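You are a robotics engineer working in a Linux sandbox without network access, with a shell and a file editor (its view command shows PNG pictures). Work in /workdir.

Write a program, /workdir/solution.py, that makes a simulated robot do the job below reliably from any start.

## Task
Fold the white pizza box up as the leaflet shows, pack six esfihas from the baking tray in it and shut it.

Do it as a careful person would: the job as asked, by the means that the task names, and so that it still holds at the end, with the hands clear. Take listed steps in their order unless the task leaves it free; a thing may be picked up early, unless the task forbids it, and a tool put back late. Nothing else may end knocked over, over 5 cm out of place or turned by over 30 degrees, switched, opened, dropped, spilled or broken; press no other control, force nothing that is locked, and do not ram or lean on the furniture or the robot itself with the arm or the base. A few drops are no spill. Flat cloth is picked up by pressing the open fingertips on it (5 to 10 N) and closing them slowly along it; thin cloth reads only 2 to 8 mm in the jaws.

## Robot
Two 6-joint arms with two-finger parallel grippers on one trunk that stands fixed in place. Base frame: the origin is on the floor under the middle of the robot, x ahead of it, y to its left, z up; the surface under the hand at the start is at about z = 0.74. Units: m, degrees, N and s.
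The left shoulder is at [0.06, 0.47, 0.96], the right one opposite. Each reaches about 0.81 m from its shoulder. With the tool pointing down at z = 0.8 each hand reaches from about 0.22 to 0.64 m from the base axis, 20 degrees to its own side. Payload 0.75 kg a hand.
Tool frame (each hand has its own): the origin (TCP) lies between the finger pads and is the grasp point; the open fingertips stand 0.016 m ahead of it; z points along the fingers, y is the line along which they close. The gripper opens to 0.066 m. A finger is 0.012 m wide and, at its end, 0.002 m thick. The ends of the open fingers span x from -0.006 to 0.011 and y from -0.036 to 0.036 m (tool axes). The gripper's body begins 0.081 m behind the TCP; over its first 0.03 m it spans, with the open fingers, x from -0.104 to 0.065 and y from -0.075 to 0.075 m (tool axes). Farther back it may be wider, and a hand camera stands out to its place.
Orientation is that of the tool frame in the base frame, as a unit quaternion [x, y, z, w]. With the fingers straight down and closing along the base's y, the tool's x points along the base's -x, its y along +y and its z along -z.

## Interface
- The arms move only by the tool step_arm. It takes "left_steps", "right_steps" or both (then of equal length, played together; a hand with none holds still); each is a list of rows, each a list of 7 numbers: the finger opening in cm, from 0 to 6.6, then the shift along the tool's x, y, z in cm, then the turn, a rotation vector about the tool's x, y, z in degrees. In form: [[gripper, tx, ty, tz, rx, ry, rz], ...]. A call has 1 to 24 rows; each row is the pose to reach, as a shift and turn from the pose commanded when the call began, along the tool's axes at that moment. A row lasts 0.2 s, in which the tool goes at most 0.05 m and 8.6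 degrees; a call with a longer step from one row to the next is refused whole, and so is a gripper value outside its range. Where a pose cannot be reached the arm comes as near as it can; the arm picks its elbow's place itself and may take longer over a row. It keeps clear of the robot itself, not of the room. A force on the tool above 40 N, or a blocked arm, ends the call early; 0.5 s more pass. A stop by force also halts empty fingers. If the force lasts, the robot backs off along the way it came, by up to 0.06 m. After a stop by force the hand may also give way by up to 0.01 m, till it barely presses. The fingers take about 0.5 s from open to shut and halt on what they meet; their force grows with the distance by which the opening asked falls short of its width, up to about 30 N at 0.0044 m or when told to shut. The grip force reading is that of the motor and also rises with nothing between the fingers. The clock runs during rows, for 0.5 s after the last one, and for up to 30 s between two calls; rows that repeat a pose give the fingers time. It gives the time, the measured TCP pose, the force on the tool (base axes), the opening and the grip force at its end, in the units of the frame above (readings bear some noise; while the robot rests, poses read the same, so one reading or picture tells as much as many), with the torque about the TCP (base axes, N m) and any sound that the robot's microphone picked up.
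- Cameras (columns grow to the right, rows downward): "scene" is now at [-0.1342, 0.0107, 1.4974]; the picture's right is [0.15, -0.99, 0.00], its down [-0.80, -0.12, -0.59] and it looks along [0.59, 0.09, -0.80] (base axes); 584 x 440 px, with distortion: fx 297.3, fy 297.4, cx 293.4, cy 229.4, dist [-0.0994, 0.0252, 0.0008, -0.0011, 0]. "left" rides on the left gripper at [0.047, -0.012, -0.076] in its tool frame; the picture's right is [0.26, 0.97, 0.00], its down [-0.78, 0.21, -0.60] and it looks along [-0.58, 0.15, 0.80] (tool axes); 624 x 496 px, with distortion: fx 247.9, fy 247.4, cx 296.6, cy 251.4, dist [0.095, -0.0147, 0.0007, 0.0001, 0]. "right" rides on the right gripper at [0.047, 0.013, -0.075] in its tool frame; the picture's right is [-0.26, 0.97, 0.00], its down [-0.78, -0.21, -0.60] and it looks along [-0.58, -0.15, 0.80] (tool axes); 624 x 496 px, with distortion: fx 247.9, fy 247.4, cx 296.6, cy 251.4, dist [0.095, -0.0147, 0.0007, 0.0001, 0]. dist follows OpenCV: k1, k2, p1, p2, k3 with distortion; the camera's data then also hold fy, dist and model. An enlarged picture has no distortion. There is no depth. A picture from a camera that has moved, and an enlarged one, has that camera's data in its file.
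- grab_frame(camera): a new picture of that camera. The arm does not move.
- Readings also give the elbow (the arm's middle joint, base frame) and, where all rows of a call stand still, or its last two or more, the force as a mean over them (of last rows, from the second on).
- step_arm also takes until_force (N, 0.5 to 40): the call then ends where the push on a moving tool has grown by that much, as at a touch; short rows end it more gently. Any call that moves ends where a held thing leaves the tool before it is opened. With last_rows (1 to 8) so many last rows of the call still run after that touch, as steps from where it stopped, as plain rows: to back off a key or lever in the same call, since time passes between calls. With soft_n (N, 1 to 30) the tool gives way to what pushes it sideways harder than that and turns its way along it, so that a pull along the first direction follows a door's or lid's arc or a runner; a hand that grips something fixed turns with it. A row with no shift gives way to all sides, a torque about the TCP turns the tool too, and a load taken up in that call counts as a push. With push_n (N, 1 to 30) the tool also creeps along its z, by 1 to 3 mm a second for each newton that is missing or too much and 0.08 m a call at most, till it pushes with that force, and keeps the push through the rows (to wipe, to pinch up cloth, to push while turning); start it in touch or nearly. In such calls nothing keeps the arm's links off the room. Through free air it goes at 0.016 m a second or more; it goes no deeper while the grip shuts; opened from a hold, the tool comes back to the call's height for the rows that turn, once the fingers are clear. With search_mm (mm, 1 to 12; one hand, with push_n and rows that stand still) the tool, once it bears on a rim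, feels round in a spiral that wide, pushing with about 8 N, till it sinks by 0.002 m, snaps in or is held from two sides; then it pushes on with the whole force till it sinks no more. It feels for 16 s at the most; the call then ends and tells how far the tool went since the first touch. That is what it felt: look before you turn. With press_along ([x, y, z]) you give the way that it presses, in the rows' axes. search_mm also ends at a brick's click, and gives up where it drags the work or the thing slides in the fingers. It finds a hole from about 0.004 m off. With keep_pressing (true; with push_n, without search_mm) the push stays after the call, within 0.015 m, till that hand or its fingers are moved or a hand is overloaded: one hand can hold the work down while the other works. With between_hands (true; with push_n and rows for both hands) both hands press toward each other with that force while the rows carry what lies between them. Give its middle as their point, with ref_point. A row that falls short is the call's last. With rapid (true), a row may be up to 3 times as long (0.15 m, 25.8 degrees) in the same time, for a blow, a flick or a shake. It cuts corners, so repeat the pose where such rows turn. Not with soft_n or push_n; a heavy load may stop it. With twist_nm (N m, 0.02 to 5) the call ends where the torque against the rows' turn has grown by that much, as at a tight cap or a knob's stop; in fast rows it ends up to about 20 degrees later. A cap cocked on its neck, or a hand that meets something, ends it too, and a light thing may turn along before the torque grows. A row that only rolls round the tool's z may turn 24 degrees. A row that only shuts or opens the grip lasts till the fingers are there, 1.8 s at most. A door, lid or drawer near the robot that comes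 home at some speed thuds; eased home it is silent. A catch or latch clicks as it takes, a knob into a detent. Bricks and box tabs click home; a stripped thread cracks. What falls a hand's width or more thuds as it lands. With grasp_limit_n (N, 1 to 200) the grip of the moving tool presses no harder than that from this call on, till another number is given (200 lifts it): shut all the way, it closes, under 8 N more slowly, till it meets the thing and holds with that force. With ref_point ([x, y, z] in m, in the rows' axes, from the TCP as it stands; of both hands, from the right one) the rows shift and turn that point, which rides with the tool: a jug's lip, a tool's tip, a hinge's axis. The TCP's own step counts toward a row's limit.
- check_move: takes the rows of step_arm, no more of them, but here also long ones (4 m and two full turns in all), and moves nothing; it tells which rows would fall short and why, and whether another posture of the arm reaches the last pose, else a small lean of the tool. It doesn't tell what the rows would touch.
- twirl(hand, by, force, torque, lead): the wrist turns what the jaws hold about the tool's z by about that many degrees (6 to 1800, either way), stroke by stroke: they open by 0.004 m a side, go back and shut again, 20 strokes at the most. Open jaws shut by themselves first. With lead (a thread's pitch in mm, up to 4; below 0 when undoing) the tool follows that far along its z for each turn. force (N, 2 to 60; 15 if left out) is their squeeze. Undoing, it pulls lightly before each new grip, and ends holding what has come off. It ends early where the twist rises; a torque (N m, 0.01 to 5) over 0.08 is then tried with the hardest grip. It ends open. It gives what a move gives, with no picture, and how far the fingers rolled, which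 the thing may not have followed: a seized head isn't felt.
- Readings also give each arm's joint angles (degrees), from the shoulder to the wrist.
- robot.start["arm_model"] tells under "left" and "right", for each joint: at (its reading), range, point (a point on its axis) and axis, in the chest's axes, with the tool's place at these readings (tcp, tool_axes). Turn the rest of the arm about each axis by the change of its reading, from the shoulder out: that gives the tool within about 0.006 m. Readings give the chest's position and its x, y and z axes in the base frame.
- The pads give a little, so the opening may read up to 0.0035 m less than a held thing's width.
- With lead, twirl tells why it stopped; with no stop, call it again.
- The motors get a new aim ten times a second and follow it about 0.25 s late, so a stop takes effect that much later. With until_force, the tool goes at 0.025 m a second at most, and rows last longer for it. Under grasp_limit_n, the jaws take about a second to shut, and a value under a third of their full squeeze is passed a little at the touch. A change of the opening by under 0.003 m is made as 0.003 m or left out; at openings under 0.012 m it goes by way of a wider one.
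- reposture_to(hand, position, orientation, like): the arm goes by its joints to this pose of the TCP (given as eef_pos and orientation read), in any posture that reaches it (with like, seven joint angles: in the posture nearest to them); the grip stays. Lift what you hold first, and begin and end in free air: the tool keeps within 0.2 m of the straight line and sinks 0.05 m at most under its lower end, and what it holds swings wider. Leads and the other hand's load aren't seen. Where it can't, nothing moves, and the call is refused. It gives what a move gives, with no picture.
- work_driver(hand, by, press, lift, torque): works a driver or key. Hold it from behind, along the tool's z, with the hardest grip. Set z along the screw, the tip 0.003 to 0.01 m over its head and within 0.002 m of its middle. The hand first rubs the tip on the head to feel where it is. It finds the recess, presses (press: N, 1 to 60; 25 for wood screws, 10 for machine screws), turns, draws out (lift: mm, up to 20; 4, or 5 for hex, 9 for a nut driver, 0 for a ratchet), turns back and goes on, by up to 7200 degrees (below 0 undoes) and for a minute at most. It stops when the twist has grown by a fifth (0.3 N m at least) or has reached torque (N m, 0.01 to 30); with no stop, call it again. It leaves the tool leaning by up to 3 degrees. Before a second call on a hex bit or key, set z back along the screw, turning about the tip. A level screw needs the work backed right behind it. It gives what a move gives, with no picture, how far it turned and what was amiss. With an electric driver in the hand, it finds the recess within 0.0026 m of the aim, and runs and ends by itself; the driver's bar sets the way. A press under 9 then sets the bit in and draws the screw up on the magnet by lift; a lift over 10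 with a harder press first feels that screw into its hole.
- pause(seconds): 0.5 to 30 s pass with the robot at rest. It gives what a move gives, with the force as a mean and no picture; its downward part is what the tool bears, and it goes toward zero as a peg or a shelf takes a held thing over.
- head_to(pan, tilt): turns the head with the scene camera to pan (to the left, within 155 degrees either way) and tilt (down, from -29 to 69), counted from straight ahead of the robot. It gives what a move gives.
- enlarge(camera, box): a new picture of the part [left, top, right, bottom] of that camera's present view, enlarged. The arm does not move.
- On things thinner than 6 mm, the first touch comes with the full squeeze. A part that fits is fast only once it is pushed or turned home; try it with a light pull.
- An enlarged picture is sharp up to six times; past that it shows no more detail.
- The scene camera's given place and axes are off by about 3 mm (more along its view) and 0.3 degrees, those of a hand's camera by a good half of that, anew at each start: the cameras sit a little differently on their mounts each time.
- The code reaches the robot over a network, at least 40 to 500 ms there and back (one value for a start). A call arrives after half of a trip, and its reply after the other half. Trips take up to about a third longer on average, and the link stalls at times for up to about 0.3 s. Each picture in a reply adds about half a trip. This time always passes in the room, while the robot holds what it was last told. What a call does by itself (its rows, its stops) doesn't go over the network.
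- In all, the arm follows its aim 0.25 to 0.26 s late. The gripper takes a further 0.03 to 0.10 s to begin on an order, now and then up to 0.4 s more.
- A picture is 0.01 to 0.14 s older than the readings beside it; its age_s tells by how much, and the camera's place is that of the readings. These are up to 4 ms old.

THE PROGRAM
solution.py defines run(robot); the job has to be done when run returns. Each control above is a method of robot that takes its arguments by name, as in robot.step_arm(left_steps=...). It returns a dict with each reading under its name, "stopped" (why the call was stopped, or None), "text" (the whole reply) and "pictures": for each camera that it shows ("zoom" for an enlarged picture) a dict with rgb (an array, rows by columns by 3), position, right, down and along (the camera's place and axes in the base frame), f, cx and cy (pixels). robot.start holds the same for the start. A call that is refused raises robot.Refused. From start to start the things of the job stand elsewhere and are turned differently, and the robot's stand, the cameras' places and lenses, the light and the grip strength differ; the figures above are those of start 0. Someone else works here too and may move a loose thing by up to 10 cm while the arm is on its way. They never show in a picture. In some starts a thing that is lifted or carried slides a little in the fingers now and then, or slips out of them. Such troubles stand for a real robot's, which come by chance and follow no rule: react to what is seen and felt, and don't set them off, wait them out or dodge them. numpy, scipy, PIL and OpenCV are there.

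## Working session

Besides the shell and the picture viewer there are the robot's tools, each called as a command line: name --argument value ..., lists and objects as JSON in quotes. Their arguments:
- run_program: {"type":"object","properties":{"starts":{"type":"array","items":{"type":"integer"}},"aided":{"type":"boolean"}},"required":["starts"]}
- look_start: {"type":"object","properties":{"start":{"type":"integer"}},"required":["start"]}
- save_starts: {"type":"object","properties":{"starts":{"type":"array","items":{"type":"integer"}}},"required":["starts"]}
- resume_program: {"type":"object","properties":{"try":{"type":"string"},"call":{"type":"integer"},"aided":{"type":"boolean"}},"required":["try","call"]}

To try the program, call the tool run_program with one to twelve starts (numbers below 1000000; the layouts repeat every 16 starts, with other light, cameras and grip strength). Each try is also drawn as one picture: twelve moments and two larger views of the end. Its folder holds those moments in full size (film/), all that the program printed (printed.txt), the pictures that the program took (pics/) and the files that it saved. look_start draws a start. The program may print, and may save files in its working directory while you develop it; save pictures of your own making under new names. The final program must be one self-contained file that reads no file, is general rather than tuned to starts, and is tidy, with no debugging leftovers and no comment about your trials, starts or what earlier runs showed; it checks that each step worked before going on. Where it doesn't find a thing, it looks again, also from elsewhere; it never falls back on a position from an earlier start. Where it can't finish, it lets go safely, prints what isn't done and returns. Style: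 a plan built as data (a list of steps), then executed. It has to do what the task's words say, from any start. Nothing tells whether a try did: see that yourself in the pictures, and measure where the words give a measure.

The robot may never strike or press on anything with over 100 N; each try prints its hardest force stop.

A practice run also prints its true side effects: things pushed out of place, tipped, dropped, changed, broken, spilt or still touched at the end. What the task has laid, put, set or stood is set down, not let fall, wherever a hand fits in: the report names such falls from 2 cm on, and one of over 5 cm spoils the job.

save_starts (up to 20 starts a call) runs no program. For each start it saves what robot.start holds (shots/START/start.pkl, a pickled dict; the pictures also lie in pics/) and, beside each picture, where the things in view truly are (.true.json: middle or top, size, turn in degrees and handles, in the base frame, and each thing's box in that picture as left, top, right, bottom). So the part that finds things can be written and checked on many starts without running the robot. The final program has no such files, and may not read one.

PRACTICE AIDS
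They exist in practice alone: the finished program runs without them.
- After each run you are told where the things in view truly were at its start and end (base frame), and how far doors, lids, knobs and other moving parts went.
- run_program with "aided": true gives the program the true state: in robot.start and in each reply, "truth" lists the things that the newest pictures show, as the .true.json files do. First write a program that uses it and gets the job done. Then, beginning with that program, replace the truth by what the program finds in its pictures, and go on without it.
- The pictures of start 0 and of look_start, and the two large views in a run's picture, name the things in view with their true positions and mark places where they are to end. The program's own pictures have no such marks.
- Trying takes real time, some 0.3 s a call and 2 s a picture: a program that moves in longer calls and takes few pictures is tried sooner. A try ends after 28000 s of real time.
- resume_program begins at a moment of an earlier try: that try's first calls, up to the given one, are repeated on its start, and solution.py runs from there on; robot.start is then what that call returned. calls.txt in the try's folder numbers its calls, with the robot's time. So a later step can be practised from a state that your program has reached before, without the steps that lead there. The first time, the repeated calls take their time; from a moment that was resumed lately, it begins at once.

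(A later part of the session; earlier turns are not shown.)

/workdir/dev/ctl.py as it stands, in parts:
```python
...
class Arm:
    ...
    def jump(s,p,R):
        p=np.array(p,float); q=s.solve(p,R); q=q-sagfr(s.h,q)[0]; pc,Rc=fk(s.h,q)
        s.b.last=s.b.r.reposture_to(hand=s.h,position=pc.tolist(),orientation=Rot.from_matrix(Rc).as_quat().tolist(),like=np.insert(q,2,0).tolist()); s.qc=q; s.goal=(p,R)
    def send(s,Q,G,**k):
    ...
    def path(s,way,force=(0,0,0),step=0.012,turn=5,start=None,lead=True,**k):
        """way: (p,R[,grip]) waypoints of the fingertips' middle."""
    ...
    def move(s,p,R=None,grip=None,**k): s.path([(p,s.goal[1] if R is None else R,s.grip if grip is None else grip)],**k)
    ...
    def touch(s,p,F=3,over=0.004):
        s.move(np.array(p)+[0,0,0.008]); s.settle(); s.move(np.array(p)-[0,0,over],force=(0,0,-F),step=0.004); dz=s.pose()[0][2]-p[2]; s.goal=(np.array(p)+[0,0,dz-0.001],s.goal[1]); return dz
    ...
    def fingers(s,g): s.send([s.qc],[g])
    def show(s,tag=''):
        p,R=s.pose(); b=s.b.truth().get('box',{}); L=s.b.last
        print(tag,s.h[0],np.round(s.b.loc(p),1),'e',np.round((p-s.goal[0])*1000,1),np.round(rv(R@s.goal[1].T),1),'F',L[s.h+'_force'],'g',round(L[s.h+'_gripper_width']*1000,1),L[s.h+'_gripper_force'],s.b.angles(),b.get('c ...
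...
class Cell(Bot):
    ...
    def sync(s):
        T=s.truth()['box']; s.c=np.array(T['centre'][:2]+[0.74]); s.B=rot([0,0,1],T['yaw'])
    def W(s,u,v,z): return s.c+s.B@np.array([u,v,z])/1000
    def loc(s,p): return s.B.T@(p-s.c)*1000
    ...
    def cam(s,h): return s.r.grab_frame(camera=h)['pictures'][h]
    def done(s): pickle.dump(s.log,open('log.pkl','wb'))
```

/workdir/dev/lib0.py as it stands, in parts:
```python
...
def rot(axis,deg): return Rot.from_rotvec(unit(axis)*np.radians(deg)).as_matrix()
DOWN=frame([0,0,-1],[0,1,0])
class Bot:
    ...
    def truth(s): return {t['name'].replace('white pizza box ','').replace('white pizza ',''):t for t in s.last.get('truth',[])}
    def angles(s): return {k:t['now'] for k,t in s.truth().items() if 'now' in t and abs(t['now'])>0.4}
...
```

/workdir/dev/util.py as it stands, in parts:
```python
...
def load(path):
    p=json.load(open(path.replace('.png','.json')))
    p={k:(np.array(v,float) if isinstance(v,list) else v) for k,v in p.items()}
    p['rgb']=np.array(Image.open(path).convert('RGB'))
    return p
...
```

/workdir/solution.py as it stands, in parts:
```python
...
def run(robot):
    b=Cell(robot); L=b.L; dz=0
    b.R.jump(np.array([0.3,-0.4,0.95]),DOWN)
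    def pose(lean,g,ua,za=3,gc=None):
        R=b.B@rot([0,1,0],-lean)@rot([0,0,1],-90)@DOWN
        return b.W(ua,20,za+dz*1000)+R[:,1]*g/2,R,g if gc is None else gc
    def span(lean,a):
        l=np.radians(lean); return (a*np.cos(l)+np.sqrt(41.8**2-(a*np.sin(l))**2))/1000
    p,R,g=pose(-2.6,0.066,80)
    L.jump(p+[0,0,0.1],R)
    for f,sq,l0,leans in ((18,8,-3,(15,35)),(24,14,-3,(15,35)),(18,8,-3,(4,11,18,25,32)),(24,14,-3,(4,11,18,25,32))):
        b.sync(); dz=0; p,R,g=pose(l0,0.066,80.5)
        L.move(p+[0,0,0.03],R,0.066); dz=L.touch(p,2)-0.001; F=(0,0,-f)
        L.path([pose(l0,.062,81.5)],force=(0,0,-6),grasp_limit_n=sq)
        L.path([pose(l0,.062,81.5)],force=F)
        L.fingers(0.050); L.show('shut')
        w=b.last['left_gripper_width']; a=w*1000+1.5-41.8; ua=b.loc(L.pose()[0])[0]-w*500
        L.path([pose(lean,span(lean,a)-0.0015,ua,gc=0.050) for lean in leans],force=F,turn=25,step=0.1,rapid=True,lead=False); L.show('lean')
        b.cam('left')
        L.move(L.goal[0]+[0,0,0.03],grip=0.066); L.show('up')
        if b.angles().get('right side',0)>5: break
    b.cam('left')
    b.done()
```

run_program --starts '[6]' --aided true

```text
start 6: the program ran to its end; ended at 84 s after 48 calls; force stops 0; side effects: none; picture: runs/016_start6/film.png
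truly, at the start (base frame, m): white pizza box middle [0.413, 0.142, 0.741], turned 1.0 degrees; esfiha middle [0.474, -0.345, 0.753], turned 1.0 degrees; white pizza box inside top [0.412, 0.144, 0.743], turned 1.0 degrees; esfiha middle [0.397, -0.318, 0.753], turned 51.0 degrees; esfiha middle [0.502, -0.268, 0.753], turned -99.0 degrees; esfiha middle [0.452, -0.163, 0.753], turned -149.0 degrees; esfiha middle [0.424, -0.24, 0.753], turned -49.0 degrees; esfiha middle [0.529, -0.19, 0.753], turned 161.0 degrees; white pizza box front wall middle [0.415, 0.014, 0.741], turned to -0.0 degrees (shut 90.0, open 0.0); white pizza box left front ear middle [0.292, 0.01, 0.741], turned to 0.0 degrees (shut 90.0, open 0.0); white pizza box wall top middle [0.416, -0.011, 0.741], turned to 0.0 degrees (shut 90.0, open 0.0); white pizza box inner wall middle [0.416, -0.035, 0.741], turned to 0.0 degrees (shut 90.0, open 0.0); white pizza box left side middle [0.289, 0.14, 0.741], turned to 0.0 degrees (shut 90.0, open 0.0); white pizza box right front ear middle [0.538, 0.014, 0.741], turned to 0.0 degrees (shut 90.0, open 0.0); white pizza box right side middle [0.536, 0.145, 0.741], turned to 0.0 degrees (shut 90.0, open 0.0); baking tray middle [0.463, -0.254, 0.744], turned 161.0 degrees
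truly, at the end (base frame, m): white pizza box middle [0.408, 0.143, 0.741], turned 2.0 degrees; esfiha middle [0.474, -0.345, 0.753], turned 1.0 degrees; white pizza box inside top [0.408, 0.145, 0.743], turned 2.0 degrees; esfiha middle [0.397, -0.318, 0.753], turned 51.0 degrees; esfiha middle [0.502, -0.268, 0.753], turned -99.0 degrees; esfiha middle [0.452, -0.163, 0.753], turned -149.0 degrees; esfiha middle [0.424, -0.24, 0.753], turned -49.0 degrees; esfiha middle [0.529, -0.19, 0.753], turned 161.0 degrees; white pizza box right side middle [0.531, 0.147, 0.742], turned to 0.0 degrees (shut 90.0, open 0.0); white pizza box right back ear middle [0.527, 0.275, 0.742], turned to 0.0 degrees (shut 90.0, open 0.0); white pizza box right front ear middle [0.536, 0.017, 0.742], turned to 0.0 degrees (shut 90.0, open 0.0); white pizza box back wall middle [0.404, 0.271, 0.742], turned to 0.0 degrees (shut 90.0, open 0.0); white pizza box front wall middle [0.413, 0.015, 0.742], turned to 0.1 degrees (shut 90.0, open 0.0); leaflet middle [0.702, 0.259, 0.873], turned -76.0 degrees; white pizza box wall top middle [0.414, -0.01, 0.742], turned to 0.0 degrees (shut 90.0, open 0.0); white pizza box inner wall middle [0.414, -0.034, 0.742], turned to -0.0 degrees (shut 90.0, open 0.0)
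truly, parts that move: white pizza box front wall turns from 90 (shut) to 0 (open) degrees: -0 at the start, -0 to 0.1 on the way, 0.1 at the end; white pizza box left front ear turns from 90 (shut) to 0 (open) degrees: 0 at the start, 0 to 0 on the way, 0 at the end; white pizza box wall top turns from 90 (shut) to 0 (open) degrees: 0 at the start, 0 to 0 on the way, 0 at the end; white pizza box inner wall turns from 90 (shut) to 0 (open) degrees: 0 at the start, 0 to 0 on the way, -0 at the end; white pizza box left side turns from 90 (shut) to 0 (open) degrees: 0 at the start, 0 to 0 on the way, 0 at the end; white pizza box right front ear turns from 90 (shut) to 0 (open) degrees: 0 at the start, 0 to 0 on the way, 0 at the end; white pizza box right side turns from 90 (shut) to 0 (open) degrees: 0 at the start, 0 to 0 on the way, 0 at the end; white pizza box right back ear turns from 90 (shut) to 0 (open) degrees: 0 at the start, 0 to 0 on the way, 0 at the end
shut l [113.4  21.2  -0.5] e [0.9 1.2 0.2] [ 0.1 -0.2  0.1] F [0.3, 1.6, 22.7] g 60.7 7.6 {} [0.413, 0.142, 0.741] 1.0 
lean l [100.5  19.6  15.8] e [-5.2 -0.5 -0.9] [0.1 0.2 0. ] F [1.0, -2.6, 14.7] g 50.5 0.1 {} [0.414, 0.142, 0.741] 1.0 
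up l [105.   19.8  45.9] e [-0.7 -0.2 -0.8] [-0.2 -0.2  0.1] F [4.8, -5.0, -4.3] g 66.0 0.1 {} [0.413, 0.142, 0.742] 1.0 
shut l [113.3  21.7  -0.5] e [0.8 1.7 0.3] [-0.2 -0.3  0.1] F [0.9, 0.5, 16.4] g 60.1 12.6 {} [0.413, 0.142, 0.741] 1.0 
lean l [99.6 21.4 15.8] e [-6.1  1.3 -0.7] [0.1 0.7 0.4] F [-0.4, -1.2, 21.5] g 50.8 0.0 {} [0.411, 0.143, 0.741] 2.0 
up l [104.8  21.3  44.5] e [-1.   1.3 -2.1] [-0.   0.3  0.2] F [3.8, -3.2, -4.4] g 66.0 0.1 {} [0.41, 0.143, 0.742] 2.0 
shut l [113.7  21.7  -0.6] e [1.2 1.7 0.3] [ 0.1 -0.4 -0. ] F [2.8, -1.1, 18.5] g 60.7 7.6 {} [0.41, 0.143, 0.741] 2.0 
lean l [101.7  21.1  15. ] e [-5.5  0.9 -0.6] [0.1 0.9 0.7] F [0.1, -2.6, 16.2] g 50.8 0.1 {} [0.41, 0.143, 0.741] 2.0 
up l [106.   21.9  43.9] e [-1.2  1.8 -1.7] [ 0.4  0.5 -0. ] F [0.3, -0.8, -4.9] g 66.0 0.1 {} [0.409, 0.143, 0.742] 2.0 
shut l [114.5  20.4  -0.8] e [2.  0.5 0.3] [ 0.1 -0.2 -0.1] F [-2.3, 2.8, 23.7] g 60.1 11.9 {} [0.41, 0.143, 0.741] 2.0 
lean l [101.7  19.6  14. ] e [-6.4 -0.6 -1.3] [0.5 0.7 0.4] F [-0.1, -2.7, 22.5] g 47.9 0.1 {} [0.409, 0.143, 0.741] 2.0 
up l [109.9  18.   47.9] e [ 1.8 -1.9  2.6] [-0.1 -0.5  0.1] F [5.0, -4.4, -5.2] g 66.0 0.1 {} [0.408, 0.143, 0.741] 2.0
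```

```bash
cd /workdir/dev; cat > e8.py <<'E'
def run(robot):
    b=Cell(robot); L=b.L; dz=0
    b.R.jump(np.array([0.3,-0.4,0.95]),DOWN)
    def pose(lean,g,va,za=3,gc=None):
        R=b.B@rot([1,0,0],-lean)@DOWN
        return b.W(117,va,za+dz*1000)-R[:,1]*g/2,R,g if gc is None else gc
    def span(lean,a):
        l=np.radians(lean); return (a*np.cos(l)+np.sqrt(54.7**2-(a*np.sin(l))**2))/1000
    p,R,g=pose(-2.6,0.066,-94)
    L.jump(p+[0,0,0.1],R)
    for f,sq,l0,leans in ((16,6,-2.6,(2,6,6,12,20,30,40,50)),(20,10,-2.6,(12,25,40,50))):
        b.sync(); dz=0; p,R,g=pose(l0,0.066,-94)
        L.move(p+[0,0,0.03],R,0.066); dz=L.touch(p,2)-0.001; L.show('touch'); F=(0,0,-f)
        L.path([pose(l0,.062,-95)],force=(0,0,-8),grasp_limit_n=sq); L.show('close')
        L.path([pose(l0,.062,-95)],force=F); L.show('press')
        L.fingers(0.052); L.show('shut')
        w=b.last['left_gripper_width']; a=w*1000+1.5-54.7; va=b.loc(L.pose()[0])[1]+w*500
        b.cam('left')
        for lean in leans:
            L.path([pose(lean,span(lean,a)-0.0015,va,gc=0.052)],force=F,turn=4); L.show('lean %d'%lean)
            if lean in(12,): b.cam('left')
            if lean>5 and b.angles().get('right front ear',0)<2: break
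        b.cam('left')
        L.move(L.goal[0]-L.goal[1][:,2]*0.03,grip=0.066); L.show('up')
        if b.angles().get('right front ear',0)>5: break
    b.cam('left')
    b.done()
E
cat lib0.py kin.py ctl.py e8.py > ../solution.py
```

```text
(no output)
```

run_program --starts '[6]' --aided true

```text
start 6: the program crashed; ended at 2 s after 1 calls; force stops 0; side effects: none; picture: runs/017_start6/film.png
truly, at the start (base frame, m): white pizza box middle [0.413, 0.142, 0.741], turned 1.0 degrees; esfiha middle [0.474, -0.345, 0.753], turned 1.0 degrees; white pizza box inside top [0.412, 0.144, 0.743], turned 1.0 degrees; esfiha middle [0.397, -0.318, 0.753], turned 51.0 degrees; esfiha middle [0.502, -0.268, 0.753], turned -99.0 degrees; esfiha middle [0.452, -0.163, 0.753], turned -149.0 degrees; esfiha middle [0.424, -0.24, 0.753], turned -49.0 degrees; esfiha middle [0.529, -0.19, 0.753], turned 161.0 degrees; white pizza box front wall middle [0.415, 0.014, 0.741], turned to -0.0 degrees (shut 90.0, open 0.0); white pizza box left front ear middle [0.292, 0.01, 0.741], turned to 0.0 degrees (shut 90.0, open 0.0); white pizza box wall top middle [0.416, -0.011, 0.741], turned to 0.0 degrees (shut 90.0, open 0.0); white pizza box inner wall middle [0.416, -0.035, 0.741], turned to 0.0 degrees (shut 90.0, open 0.0); white pizza box left side middle [0.289, 0.14, 0.741], turned to 0.0 degrees (shut 90.0, open 0.0); white pizza box right front ear middle [0.538, 0.014, 0.741], turned to 0.0 degrees (shut 90.0, open 0.0); white pizza box right side middle [0.536, 0.145, 0.741], turned to 0.0 degrees (shut 90.0, open 0.0); baking tray middle [0.463, -0.254, 0.744], turned 161.0 degrees
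truly, at the end (base frame, m): white pizza box middle [0.413, 0.142, 0.741], turned 1.0 degrees; esfiha middle [0.474, -0.345, 0.753], turned 1.0 degrees; white pizza box inside top [0.412, 0.144, 0.743], turned 1.0 degrees; esfiha middle [0.397, -0.318, 0.753], turned 51.0 degrees; esfiha middle [0.502, -0.268, 0.753], turned -99.0 degrees; esfiha middle [0.452, -0.163, 0.753], turned -149.0 degrees; esfiha middle [0.424, -0.24, 0.753], turned -49.0 degrees; esfiha middle [0.529, -0.19, 0.753], turned 161.0 degrees; white pizza box front wall middle [0.415, 0.014, 0.741], turned to -0.0 degrees (shut 90.0, open 0.0); white pizza box left front ear middle [0.292, 0.01, 0.741], turned to 0.0 degrees (shut 90.0, open 0.0); white pizza box wall top middle [0.416, -0.011, 0.741], turned to 0.0 degrees (shut 90.0, open 0.0); white pizza box inner wall middle [0.416, -0.035, 0.741], turned to 0.0 degrees (shut 90.0, open 0.0); white pizza box left side middle [0.289, 0.14, 0.741], turned to 0.0 degrees (shut 90.0, open 0.0); baking tray middle [0.463, -0.254, 0.744], turned 161.0 degrees; white pizza box right front ear middle [0.538, 0.014, 0.741], turned to 0.0 degrees (shut 90.0, open 0.0); white pizza box right side middle [0.536, 0.145, 0.741], turned to 0.0 degrees (shut 90.0, open 0.0)
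truly, parts that move: white pizza box front wall turns from 90 (shut) to 0 (open) degrees: -0 at the start, -0 to -0 on the way, -0 at the end; white pizza box left front ear turns from 90 (shut) to 0 (open) degrees: 0 at the start, 0 to 0 on the way, 0 at the end; white pizza box wall top turns from 90 (shut) to 0 (open) degrees: 0 at the start, 0 to 0 on the way, 0 at the end; white pizza box inner wall turns from 90 (shut) to 0 (open) degrees: 0 at the start, 0 to 0 on the way, 0 at the end; white pizza box left side turns from 90 (shut) to 0 (open) degrees: 0 at the start, 0 to 0 on the way, 0 at the end; white pizza box right front ear turns from 90 (shut) to 0 (open) degrees: 0 at the start, 0 to 0 on the way, 0 at the end; white pizza box right side turns from 90 (shut) to 0 (open) degrees: 0 at the start, 0 to 0 on the way, 0 at the end
Traceback (most recent call last):
  File "solution.py", line 153, in run
    L.jump(p+[0,0,0.1],R)
    ~~~~~~^^^^^^^^^^^^^^^
  File "solution.py", line 83, in jump
    p=np.array(p,float); q=s.solve(p,R); q=q-sagfr(s.h,q)[0]; pc,Rc=fk(s.h,q)
                           ~~~~~~~^^^^^
  File "solution.py", line 78, in solve
    if q is None: raise ValueError('reach %s'%p)
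                  ^^^^^^^^^^^^^^^^^^^^^^^^^^^^^^
ValueError: reach [0.53219804 0.01709524 0.84150302]
```

```bash
cd /workdir/dev; sed -i 's/b.W(117,/b.W(-117,/; s/right front ear/left front ear/g' e8.py; cat lib0.py kin.py ctl.py e8.py > ../solution.py
```

```text
(no output)
```

run_program --starts '[6]' --aided true

```text
start 6: the program ran to its end; ended at 31 s after 25 calls; force stops 0; side effects: none; picture: runs/018_start6/film.png
truly, at the start (base frame, m): white pizza box middle [0.413, 0.142, 0.741], turned 1.0 degrees; esfiha middle [0.474, -0.345, 0.753], turned 1.0 degrees; white pizza box inside top [0.412, 0.144, 0.743], turned 1.0 degrees; esfiha middle [0.397, -0.318, 0.753], turned 51.0 degrees; esfiha middle [0.502, -0.268, 0.753], turned -99.0 degrees; esfiha middle [0.452, -0.163, 0.753], turned -149.0 degrees; esfiha middle [0.424, -0.24, 0.753], turned -49.0 degrees; esfiha middle [0.529, -0.19, 0.753], turned 161.0 degrees; white pizza box front wall middle [0.415, 0.014, 0.741], turned to -0.0 degrees (shut 90.0, open 0.0); white pizza box left front ear middle [0.292, 0.01, 0.741], turned to 0.0 degrees (shut 90.0, open 0.0); white pizza box wall top middle [0.416, -0.011, 0.741], turned to 0.0 degrees (shut 90.0, open 0.0); white pizza box inner wall middle [0.416, -0.035, 0.741], turned to 0.0 degrees (shut 90.0, open 0.0); white pizza box left side middle [0.289, 0.14, 0.741], turned to 0.0 degrees (shut 90.0, open 0.0); white pizza box right front ear middle [0.538, 0.014, 0.741], turned to 0.0 degrees (shut 90.0, open 0.0); white pizza box right side middle [0.536, 0.145, 0.741], turned to 0.0 degrees (shut 90.0, open 0.0); baking tray middle [0.463, -0.254, 0.744], turned 161.0 degrees
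truly, at the end (base frame, m): white pizza box middle [0.412, 0.149, 0.742], turned 0.0 degrees; esfiha middle [0.474, -0.345, 0.753], turned 1.0 degrees; white pizza box inside top [0.412, 0.15, 0.743], turned 0.0 degrees; esfiha middle [0.397, -0.318, 0.753], turned 51.0 degrees; esfiha middle [0.502, -0.268, 0.753], turned -99.0 degrees; esfiha middle [0.452, -0.163, 0.753], turned -149.0 degrees; esfiha middle [0.424, -0.24, 0.753], turned -49.0 degrees; esfiha middle [0.529, -0.19, 0.753], turned 161.0 degrees; white pizza box left front ear middle [0.29, 0.018, 0.742], turned to 0.1 degrees (shut 90.0, open 0.0); white pizza box front wall middle [0.413, 0.02, 0.742], turned to 0.0 degrees (shut 90.0, open 0.0); white pizza box wall top middle [0.413, -0.004, 0.742], turned to -0.0 degrees (shut 90.0, open 0.0); white pizza box inner wall middle [0.413, -0.029, 0.742], turned to -0.0 degrees (shut 90.0, open 0.0); white pizza box left side middle [0.289, 0.149, 0.741], turned to -0.0 degrees (shut 90.0, open 0.0); white pizza box right front ear middle [0.536, 0.019, 0.742], turned to 0.0 degrees (shut 90.0, open 0.0); white pizza box left back ear middle [0.289, 0.276, 0.742], turned to 0.0 degrees (shut 90.0, open 0.0); white pizza box right side middle [0.535, 0.149, 0.742], turned to -0.0 degrees (shut 90.0, open 0.0)
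truly, parts that move: white pizza box front wall turns from 90 (shut) to 0 (open) degrees: -0 at the start, -0 to -0 on the way, 0 at the end; white pizza box left front ear turns from 90 (shut) to 0 (open) degrees: 0 at the start, -0.1 to 0.1 on the way, 0.1 at the end; white pizza box wall top turns from 90 (shut) to 0 (open) degrees: 0 at the start, 0 to 0 on the way, -0 at the end; white pizza box inner wall turns from 90 (shut) to 0 (open) degrees: 0 at the start, 0 to 0 on the way, -0 at the end; white pizza box left side turns from 90 (shut) to 0 (open) degrees: 0 at the start, 0 to 0.1 on the way, -0 at the end; white pizza box right front ear turns from 90 (shut) to 0 (open) degrees: 0 at the start, 0 to 0 on the way, 0 at the end; white pizza box right side turns from 90 (shut) to 0 (open) degrees: 0 at the start, 0 to 0 on the way, -0 at the end; white pizza box left back ear turns from 90 (shut) to 0 (open) degrees: 0 at the start, 0 to 0 on the way, 0 at the end
touch l [-115.6 -128.7    4. ] e [ 1.4 -1.7  1. ] [-0.3  0.1  0. ] F [-3.9, 9.1, 11.1] g 65.0 0.0 {} [0.413, 0.14, 0.742] 1.0 
close l [-116.8 -127.6    4. ] e [ 0.3 -1.6  0.9] [-0.6 -0.2  0.1] F [5.5, -8.4, 3.7] g 62.4 0.6 {} [0.413, 0.142, 0.742] 1.0 
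press l [-116.8 -128.1    3.8] e [ 0.3 -2.1  0.7] [-0.5 -0.1  0.1] F [-2.5, 5.8, 19.2] g 61.4 0.1 {} [0.413, 0.142, 0.742] 1.0 
shut l [-116.8 -132.6    3.4] e [ 0.3 -6.6  0.3] [-0.9 -0.4 -0.2] F [0.0, 1.3, 16.1] g 51.8 1.4 {} [0.413, 0.142, 0.741] 1.0 
lean 2 l [-117.4 -130.4    3.4] e [-0.4  2.2 -2. ] [ 0.7 -0.2 -0.1] F [3.6, -10.4, 9.3] g 50.2 0.1 {} [0.413, 0.143, 0.742] 1.0 
lean 6 l [-118.1 -129.6    4.9] e [-1.2  2.8 -2.3] [ 0.7  0.1 -0.4] F [4.2, -8.0, 9.2] g 52.1 0.0 {} [0.413, 0.144, 0.742] 1.0 
up l [-117.5 -128.1   35.9] e [-0.5  1.2 -1.2] [0.2 0.1 0.1] F [2.8, -6.9, -3.6] g 65.7 0.1 {} [0.412, 0.145, 0.742] 1.0 
touch l [-116.3 -126.8    4.2] e [0.6 0.2 1. ] [ 0.1 -0.2  0.1] F [-4.7, 11.7, 13.7] g 64.4 0.1 {} [0.413, 0.144, 0.742] 1.0 
close l [-116.3 -127.2    3.9] e [ 0.7 -1.2  0.6] [-0.5 -0.   0.2] F [3.9, -7.7, 3.5] g 62.0 0.4 {} [0.413, 0.144, 0.742] 1.0 
press l [-116.4 -127.8    3.5] e [ 0.7 -1.9  0.2] [-0.4 -0.1  0.1] F [-2.4, 3.3, 23.0] g 61.4 0.1 {} [0.413, 0.144, 0.742] 1.0 
shut l [-116.7 -131.6    3.4] e [ 0.4 -5.6  0.1] [-0.9 -0.3 -0.1] F [0.3, -0.9, 20.1] g 52.8 2.1 {} [0.413, 0.145, 0.742] 1.0 
lean 12 l [-118.3 -125.3    7.5] e [-1.4  5.7 -2.7] [ 1.5  0.2 -0.5] F [3.3, -7.5, 13.4] g 50.5 0.0 {} [0.412, 0.147, 0.742] 0.0 
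up l [-116.9 -124.1   39.9] e [0.1 0.7 0.3] [-0.  -0.1  0.1] F [3.7, -6.6, -3.0] g 66.0 0.1 {} [0.412, 0.149, 0.742] 0.0
```

```bash
cd /workdir/dev; cat > e8.py <<'E'
def pivot(b,L,E,n,Lf,name,f,sq,leans,yaw,turn=4,**k):
    b.sync(); n3=b.B@np.array([n[0],n[1],0.]); ax=np.cross([0,0,1],n3); R0=b.B@rot([0,0,1],yaw)@DOWN; sg=np.sign(R0[:,1]@n3)
    def atB(P,lean,g): R=rot(ax,lean)@R0; return P+sg*R[:,1]*g/2,R,g
    def atA(P,lean,g,gc): R=rot(ax,lean)@R0; return P-sg*R[:,1]*g/2,R,gc
    P=b.W(E[0],E[1],0); p,R,g=atB(P-n3*0.007,-7,0.066)
    if np.linalg.norm(L.goal[0]-p)>0.08: L.jump(p+[0,0,0.06],R)
    L.move(p+[0,0,0.02],R,0.066); dz=L.touch(p,1); L.show('touch'); P[2]+=dz-0.001
    L.path([atB(P+n3*0.003,-7,0.066)],force=(0,0,-2),step=0.004); L.show('in')
    p,R=L.pose(); Pb=p-sg*R[:,1]*0.033; Pb[2]=P[2]
    L.path([atB(Pb,-2,0.066)],force=(0,0,-f)); L.show('level')
    L.send([L.qc],[0.054],grasp_limit_n=sq); L.show('shut')
    w=b.last[L.h+'_gripper_width']; a=w+0.001-Lf; p,R=L.pose(); Pa=p+sg*R[:,1]*w/2; Pa[2]=P[2]+0.003
    b.cam(L.h)
    for lean in leans:
        l=np.radians(lean); s=a*np.cos(l)+np.sqrt(Lf**2-(a*np.sin(l))**2)
        L.path([atA(Pa,lean,s-0.001,0.052)],force=(0,0,-f),turn=turn,**k); L.show('lean %d'%lean)
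        if lean>5 and b.angles().get(name,0)<2: break
    b.cam(L.h)
    L.move(L.goal[0]-L.goal[1][:,2]*0.03,grip=0.066); L.show('up')
    return b.angles().get(name,0)>5
def run(robot):
    b=Cell(robot); L=b.L
    b.R.jump(np.array([0.3,-0.4,0.95]),DOWN)
    for f,sq,leans in ((16,6,(2,6,6,12,20,30,40,50)),(20,10,(12,25,40,50))):
        if pivot(b,L,(-117,-157.7),(0,1),0.0547,'left front ear',f,sq,leans,0): break
    b.cam('left')
    b.done()
E
cat lib0.py kin.py ctl.py e8.py > ../solution.py
```

```text
(no output)
```

run_program --starts '[6]' --aided true

```text
start 6: the program ran to its end; ended at 32 s after 20 calls; force stops 0; side effects: esfiha box left side is still touched; picture: runs/019_start6/film.png
truly, at the start (base frame, m): white pizza box middle [0.413, 0.142, 0.741], turned 1.0 degrees; esfiha middle [0.474, -0.345, 0.753], turned 1.0 degrees; white pizza box inside top [0.412, 0.144, 0.743], turned 1.0 degrees; esfiha middle [0.397, -0.318, 0.753], turned 51.0 degrees; esfiha middle [0.502, -0.268, 0.753], turned -99.0 degrees; esfiha middle [0.452, -0.163, 0.753], turned -149.0 degrees; esfiha middle [0.424, -0.24, 0.753], turned -49.0 degrees; esfiha middle [0.529, -0.19, 0.753], turned 161.0 degrees; white pizza box front wall middle [0.415, 0.014, 0.741], turned to -0.0 degrees (shut 90.0, open 0.0); white pizza box left front ear middle [0.292, 0.01, 0.741], turned to 0.0 degrees (shut 90.0, open 0.0); white pizza box wall top middle [0.416, -0.011, 0.741], turned to 0.0 degrees (shut 90.0, open 0.0); white pizza box inner wall middle [0.416, -0.035, 0.741], turned to 0.0 degrees (shut 90.0, open 0.0); white pizza box left side middle [0.289, 0.14, 0.741], turned to 0.0 degrees (shut 90.0, open 0.0); white pizza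 box right front ear middle [0.538, 0.014, 0.741], turned to 0.0 degrees (shut 90.0, open 0.0); white pizza box right side middle [0.536, 0.145, 0.741], turned to 0.0 degrees (shut 90.0, open 0.0); baking tray middle [0.463, -0.254, 0.744], turned 161.0 degrees
truly, at the end (base frame, m): white pizza box middle [0.412, 0.172, 0.753], turned 0.0 degrees; esfiha middle [0.474, -0.345, 0.753], turned 1.0 degrees; esfiha middle [0.397, -0.318, 0.753], turned 51.0 degrees; esfiha middle [0.502, -0.268, 0.753], turned -99.0 degrees; esfiha middle [0.452, -0.163, 0.753], turned -149.0 degrees; esfiha middle [0.424, -0.24, 0.753], turned -49.0 degrees; esfiha middle [0.529, -0.19, 0.753], turned 161.0 degrees; white pizza box left front ear middle [0.29, 0.044, 0.77], turned to 24.6 degrees (shut 90.0, open 0.0); white pizza box left side middle [0.289, 0.171, 0.755], turned to -1.6 degrees (shut 90.0, open 0.0); white pizza box front wall middle [0.413, 0.044, 0.756], turned to 0.0 degrees (shut 90.0, open 0.0); white pizza box wall top middle [0.413, 0.019, 0.757], turned to -0.0 degrees (shut 90.0, open 0.0); white pizza box inner wall middle [0.413, -0.006, 0.757], turned to -0.0 degrees (shut 90.0, open 0.0); white pizza box left back ear middle [0.288, 0.299, 0.752], turned to 0.0 degrees (shut 90.0, open 0.0); white pizza box right front ear middle [0.536, 0.042, 0.753], turned to 0.0 degrees (shut 90.0, open 0.0); white pizza box right side middle [0.535, 0.173, 0.75], turned to -0.0 degrees (shut 90.0, open 0.0); white pizza box back wall middle [0.411, 0.3, 0.75], turned to -0.1 degrees (shut 90.0, open 0.0)
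truly, parts that move: white pizza box front wall turns from 90 (shut) to 0 (open) degrees: -0 at the start, -0 to -0 on the way, 0 at the end; white pizza box left front ear turns from 90 (shut) to 0 (open) degrees: 0 at the start, 0 to 53.3 on the way, 24.6 at the end; white pizza box wall top turns from 90 (shut) to 0 (open) degrees: 0 at the start, 0 to 0 on the way, -0 at the end; white pizza box inner wall turns from 90 (shut) to 0 (open) degrees: 0 at the start, 0 to 0 on the way, -0 at the end; white pizza box left side turns from 90 (shut) to 0 (open) degrees: 0 at the start, -1.6 to 0 on the way, -1.6 at the end; white pizza box right front ear turns from 90 (shut) to 0 (open) degrees: 0 at the start, 0 to 0 on the way, 0 at the end; white pizza box right side turns from 90 (shut) to 0 (open) degrees: 0 at the start, 0 to 0 on the way, -0 at the end; white pizza box left back ear turns from 90 (shut) to 0 (open) degrees: 0 at the start, 0 to 0 on the way, 0 at the end
touch l [-116.6 -131.9    4. ] e [0.4 0.  1. ] [ 0.1 -0.1 -0.1] F [-6.5, 10.7, 8.2] g 65.3 0.0 {} [0.413, 0.142, 0.741] 1.0 
in l [-118.9 -124.4    4. ] e [-1.8 -2.5  1. ] [-0.1 -0.1 -0.4] F [4.8, -10.5, -2.9] g 66.0 0.1 {} [0.413, 0.145, 0.742] 1.0 
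level l [-119.1 -123.8    1.3] e [-0.   0.4  1.2] [ 0.2 -0.  -0.4] F [3.8, -7.4, 11.4] g 65.7 0.1 {} [0.413, 0.145, 0.742] 1.0 
shut l [-119.1 -123.6    1.5] e [-0.   0.6  1.4] [-0.1 -0.2 -0.4] F [2.1, -6.5, 12.0] g 65.3 5.6 {'left front ear': 0.7} [0.413, 0.145, 0.742] 1.0 
lean 2 l [-119.2 -123.3    3.6] e [-0.3  0.2  0.5] [ 0.4 -0.2 -0.3] F [4.2, -8.7, 10.7] g 65.3 6.2 {'left front ear': 4.8} [0.413, 0.145, 0.742] 1.0 
lean 6 l [-119.9 -121.9    6.1] e [-1.1  1.5  0.8] [ 0.6 -0.1 -0.5] F [4.2, -9.3, 11.8] g 65.0 5.2 {'left front ear': 9.3} [0.413, 0.145, 0.742] 1.0 
lean 6 l [-119.9 -121.8    6. ] e [-1.   1.5  0.6] [ 0.4 -0.  -0.5] F [0.1, -1.3, 20.8] g 65.0 4.6 {'left front ear': 9.6} [0.413, 0.145, 0.742] 1.0 
lean 12 l [-120.  -120.8    9.2] e [-1.1  1.9  0.5] [ 0.8  0.1 -0.5] F [4.2, -6.7, 12.0] g 64.7 3.7 {'left front ear': 16.2} [0.413, 0.145, 0.742] 1.0 
lean 20 l [-120.9 -117.7   13.8] e [-2.   3.5  0.8] [ 1.   0.4 -0.9] F [2.8, -4.0, 13.0] g 64.0 5.6 {'left front ear': 25.4} [0.412, 0.146, 0.742] 0.0 
lean 30 l [-121.1 -114.6   18.5] e [-2.3  3.8  0.7] [ 0.1  0.  -0.7] F [-0.9, -0.6, 12.4] g 60.7 4.2 {'left front ear': 37.2} [0.412, 0.146, 0.742] 0.0 
lean 40 l [-121.2 -113.4   20.6] e [-2.4  1.2 -1.3] [ 0.7 -0.9 -0.3] F [-1.2, -3.9, 13.9] g 55.8 4.4 {'left front ear': 44.7} [0.412, 0.146, 0.742] 0.0 
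lean 50 l [-121.7 -110.2   22.3] e [-2.8  0.1 -2.7] [ 1.7 -1.2 -0.2] F [-1.7, -4.1, 21.4] g 55.1 5.6 {'left front ear': 53.3} [0.412, 0.146, 0.742] 0.0 
up l [-120.4  -87.4   43.6] e [-1.5 -0.1 -0.8] [ 0.2  0.5 -0. ] F [2.9, -4.7, -6.9] g 66.0 0.1 {'left front ear': 24.6, 'left side': -1.4} [0.412, 0.172, 0.753] 0.0 2
```

```bash
cd /workdir/dev; cat runs 2>/dev/null; head -30 ../runs/019_start6/calls.txt | cut -c1-150
cat >> ctl.py <<'E'
    def mark(s,name):
        import os; os.makedirs('/workdir/state',exist_ok=True)
        st={h:{k:v for k,v in a.__dict__.items() if k!='b'} for h,a in(('L',s.L),('R',s.R))}; st.update(name=name,c=s.c,B=s.B)
        pickle.dump(st,open('/workdir/state/%.2f_%.4f.pkl'%(s.last['clock'],s.last['left_eef_pos'][0]),'wb')); print('MARK',name,'clock',s.last['clock'])
    def resume(s):
        if s.last['clock']==0: return None
        st=pickle.load(open('/workdir/state/%.2f_%.4f.pkl'%(s.last['clock'],s.last['left_eef_pos'][0]),'rb')); s.L.__dict__.update(st['L']); s.R.__dict__.update(st['R']); s.c=st['c']; s.B=st['B']; return st['name']
def play(robot,steps):
    b=Cell(robot); at=b.resume(); names=[f.__name__ for f in steps]
    for f in steps[0 if at is None else names.index(at)+1:]:
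        f(b); b.mark(f.__name__)
E
python - <<'E'
s=open('ctl.py').read()
s=s.replace("T=s.truth()['box']; s.c","T=s.truth().get('box')\n        if T is None: print('no box'); return\n        s.c")
open('ctl.py','w').write(s)
s=open('e8.py').read()
s=s[:s.index('def run')].replace("L.move(L.goal[0]-L.goal[1][:,2]*0.03,grip=0.066); L.show('up')","L.send([L.qc],[0.066],grasp_limit_n=200); L.show('open'); L.move(L.goal[0]+[0,0,0.02]-n3*0.004); L.move(L.goal[0]+[0,0,0.04],R0); L.show('up')").replace("    b.cam(L.h)\n","")
open('piv.py','w').write(s)
E
cat > e9.py <<'E'
def ear1(b):
    b.R.jump(np.array([0.3,-0.4,0.95]),DOWN)
    pivot(b,b.L,(-117,-157.7),(0,1),0.0547,'left front ear',16,4,(12,24,33),0)
def ear2(b):
    L=b.L; b.sync()
    def fork(t,g,z=6,v=-99): R=b.B@rot([1,0,0],t)@DOWN; return b.W(-120,v,z)-R[:,1]*g/2,R,g
    def atB(t,g,v,z): R=b.B@rot([1,0,0],t)@DOWN; return b.W(-120,v,z)+R[:,1]*g/2,R,g
    L.path([atB(40,.066,-170,30),atB(40,.066,-170,3),atB(40,.066,-145,3)]); L.show('under')
    L.path([atB(40,.066,-140,20)]); L.show('lifted'); b.cam('left')
    L.path([fork(15,.04,8)]); L.show('fork')
    for t,g in((0,.03),(0,.02),(0,.012)): L.path([fork(t,g,8)]); L.fingers(g); L.show('close')
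    L.fingers(0.05); L.show('open')
    for t in(-20,-35,-50):
        L.path([fork(0,.012,8),fork(t,.012,8)]); L.fingers(.012); L.show('over')
        L.path([fork(0,.06,8,-80)]); L.show('open')
    b.cam('left')
def run(robot): play(robot,[ear1,ear2])
E
cat lib0.py kin.py ctl.py piv.py e9.py > ../solution.py
```

```text
1 1.6 s reposture_to
2 3.2 s reposture_to
3 5.0 s step_arm
4 6.3 s step_arm
5 8.1 s step_arm
6 9.7 s step_arm
7 10.9 s step_arm
8 16.6 s step_arm
9 16.9 s grab_frame
10 18.3 s step_arm
11 19.5 s step_arm
12 20.6 s step_arm
13 21.9 s step_arm
14 23.8 s step_arm
15 25.9 s step_arm
16 27.9 s step_arm
17 30.0 s step_arm
18 30.2 s grab_frame
19 31.9 s step_arm
20 32.1 s grab_frame
```

run_program --starts '[6]' --aided true

```text
start 6: the program crashed; ended at 28 s after 14 calls; force stops 0; side effects: none; picture: runs/020_start6/film.png
truly, at the start (base frame, m): white pizza box middle [0.413, 0.142, 0.741], turned 1.0 degrees; esfiha middle [0.474, -0.345, 0.753], turned 1.0 degrees; white pizza box inside top [0.412, 0.144, 0.743], turned 1.0 degrees; esfiha middle [0.397, -0.318, 0.753], turned 51.0 degrees; esfiha middle [0.502, -0.268, 0.753], turned -99.0 degrees; esfiha middle [0.452, -0.163, 0.753], turned -149.0 degrees; esfiha middle [0.424, -0.24, 0.753], turned -49.0 degrees; esfiha middle [0.529, -0.19, 0.753], turned 161.0 degrees; white pizza box front wall middle [0.415, 0.014, 0.741], turned to -0.0 degrees (shut 90.0, open 0.0); white pizza box left front ear middle [0.292, 0.01, 0.741], turned to 0.0 degrees (shut 90.0, open 0.0); white pizza box wall top middle [0.416, -0.011, 0.741], turned to 0.0 degrees (shut 90.0, open 0.0); white pizza box inner wall middle [0.416, -0.035, 0.741], turned to 0.0 degrees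 (shut 90.0, open 0.0); white pizza box left side middle [0.289, 0.14, 0.741], turned to 0.0 degrees (shut 90.0, open 0.0); white pizza box right front ear middle [0.538, 0.014, 0.741], turned to 0.0 degrees (shut 90.0, open 0.0); white pizza box right side middle [0.536, 0.145, 0.741], turned to 0.0 degrees (shut 90.0, open 0.0); baking tray middle [0.463, -0.254, 0.744], turned 161.0 degrees
truly, at the end (base frame, m): white pizza box middle [0.413, 0.148, 0.742], turned 0.0 degrees; esfiha middle [0.474, -0.345, 0.753], turned 1.0 degrees; white pizza box inside top [0.413, 0.149, 0.743], turned 0.0 degrees; esfiha middle [0.397, -0.318, 0.753], turned 51.0 degrees; esfiha middle [0.502, -0.268, 0.753], turned -99.0 degrees; esfiha middle [0.452, -0.163, 0.753], turned -149.0 degrees; esfiha middle [0.424, -0.24, 0.753], turned -49.0 degrees; esfiha middle [0.529, -0.19, 0.753], turned 161.0 degrees; white pizza box left front ear middle [0.29, 0.018, 0.749], turned to 16.3 degrees (shut 90.0, open 0.0); white pizza box front wall middle [0.413, 0.019, 0.742], turned to 0.0 degrees (shut 90.0, open 0.0); white pizza box wall top middle [0.413, -0.006, 0.742], turned to -0.0 degrees (shut 90.0, open 0.0); white pizza box inner wall middle [0.413, -0.03, 0.742], turned to -0.0 degrees (shut 90.0, open 0.0); white pizza box left side middle [0.289, 0.147, 0.742], turned to -0.0 degrees (shut 90.0, open 0.0); white pizza box right front ear middle [0.536, 0.018, 0.742], turned to 0.0 degrees (shut 90.0, open 0.0); white pizza box left back ear middle [0.289, 0.275, 0.742], turned to 0.0 degrees (shut 90.0, open 0.0); white pizza box right side middle [0.536, 0.148, 0.742], turned to -0.0 degrees (shut 90.0, open 0.0)
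truly, parts that move: white pizza box front wall turns from 90 (shut) to 0 (open) degrees: -0 at the start, -0 to -0 on the way, 0 at the end; white pizza box left front ear turns from 90 (shut) to 0 (open) degrees: 0 at the start, 0 to 41.2 on the way, 16.3 at the end; white pizza box wall top turns from 90 (shut) to 0 (open) degrees: 0 at the start, 0 to 0 on the way, -0 at the end; white pizza box inner wall turns from 90 (shut) to 0 (open) degrees: 0 at the start, 0 to 0 on the way, -0 at the end; white pizza box left side turns from 90 (shut) to 0 (open) degrees: 0 at the start, 0 to 0 on the way, -0 at the end; white pizza box right front ear turns from 90 (shut) to 0 (open) degrees: 0 at the start, 0 to 0 on the way, 0 at the end; white pizza box right side turns from 90 (shut) to 0 (open) degrees: 0 at the start, 0 to 0 on the way, -0 at the end; white pizza box left back ear turns from 90 (shut) to 0 (open) degrees: 0 at the start, 0 to 0 on the way, 0 at the end
 
in l [-118.8 -124.5    4. ] e [-1.7 -2.6  1.1] [-0.1 -0.1 -0.4] F [4.8, -10.7, -2.8] g 66.0 0.1 {} [0.413, 0.145, 0.742] 1.0 
level l [-119.2 -123.9    1.3] e [-0.2  0.4  1.2] [ 0.1 -0.1 -0. ] F [3.7, -7.5, 11.4] g 65.7 0.1 {} [0.413, 0.145, 0.742] 1.0 
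shut l [-119.1 -123.7    1.5] e [-0.1  0.6  1.5] [-0.1 -0.2 -0. ] F [1.7, -5.5, 11.4] g 65.3 4.2 {'left front ear': 0.7} [0.413, 0.145, 0.742] 1.0 
lean 12 l [-119.8 -121.3    9.4] e [-0.8  1.6  0.7] [ 0.5  0.2 -0.4] F [4.6, -9.2, 10.4] g 64.7 3.7 {'left front ear': 16.4} [0.413, 0.145, 0.742] 0.0 
lean 24 l [-120.6 -116.4   15.9] e [-1.5  3.8  0.9] [ 0.6  0.1 -0.6] F [2.5, -3.4, 13.2] g 63.7 2.7 {'left front ear': 30.8} [0.413, 0.145, 0.742] 0.0 
lean 33 l [-120.6 -112.7   19.6] e [-1.6  4.7  0.5] [ 0.4 -0.2 -0.6] F [-2.5, 3.6, 16.6] g 62.0 3.2 {'left front ear': 41.2} [0.412, 0.146, 0.742] 0.0 
open l [-121.2 -113.8   21.2] e [-2.2  3.6  2.1] [ 0.2 -0.  -0.6] F [-1.2, 0.4, 1.4] g 65.0 0.1 {'left front ear': 16.3} [0.412, 0.147, 0.742] 0.0 
up l [-119.6 -120.8   78.8] e [-0.5  0.7 -0.3] [-0.1  0.   0.1] F [-4.4, 7.7, 1.3] g 65.7 0.0 {'left front ear': 16.3} [0.413, 0.148, 0.742] 0.0 
MARK ear1 clock 28.0
Traceback (most recent call last):
  File "solution.py", line 191, in run
    def run(robot): play(robot,[ear1,ear2])
                    ~~~~^^^^^^^^^^^^^^^^^^^
  File "solution.py", line 156, in play
    f(b); b.mark(f.__name__)
    ~^^^
  File "solution.py", line 182, in ear2
    L.path([atB(40,.066,-170,30),atB(40,.066,-170,3),atB(40,.066,-145,3)]); L.show('under')
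    ~~~~~~^^^^^^^^^^^^^^^^^^^^^^^^^^^^^^^^^^^^^^^^^^^^^^^^^^^^^^^^^^^^^^^^
  File "solution.py", line 104, in path
    for i in range(1,n+1): D.append(s.solve(p0+(p-p0)*i/n,R0@Rot.from_rotvec(np.radians(r)*i/n).as_matrix())); G.append(g0+(g-g0)*i/n)
                                    ~~~~~~~^^^^^^^^^^^^^^^^^^^^^^^^^^^^^^^^^^^^^^^^^^^^^^^^^^^^^^^^^^^^^^^^^
  File "solution.py", line 80, in solve
    if (q<LIM[:,0]+2).any() or (q>LIM[:,1]-2).any() or q[2]<18: raise ValueError('limit %s %s'%(p,q))
                                                                ^^^^^^^^^^^^^^^^^^^^^^^^^^^^^^^^^^^^^
ValueError: limit [0.29401212 0.00833718 0.80050605] [ 66.68780084  69.04727297  23.66790822  -8.33490474 110.23257786  61.53704575]
```

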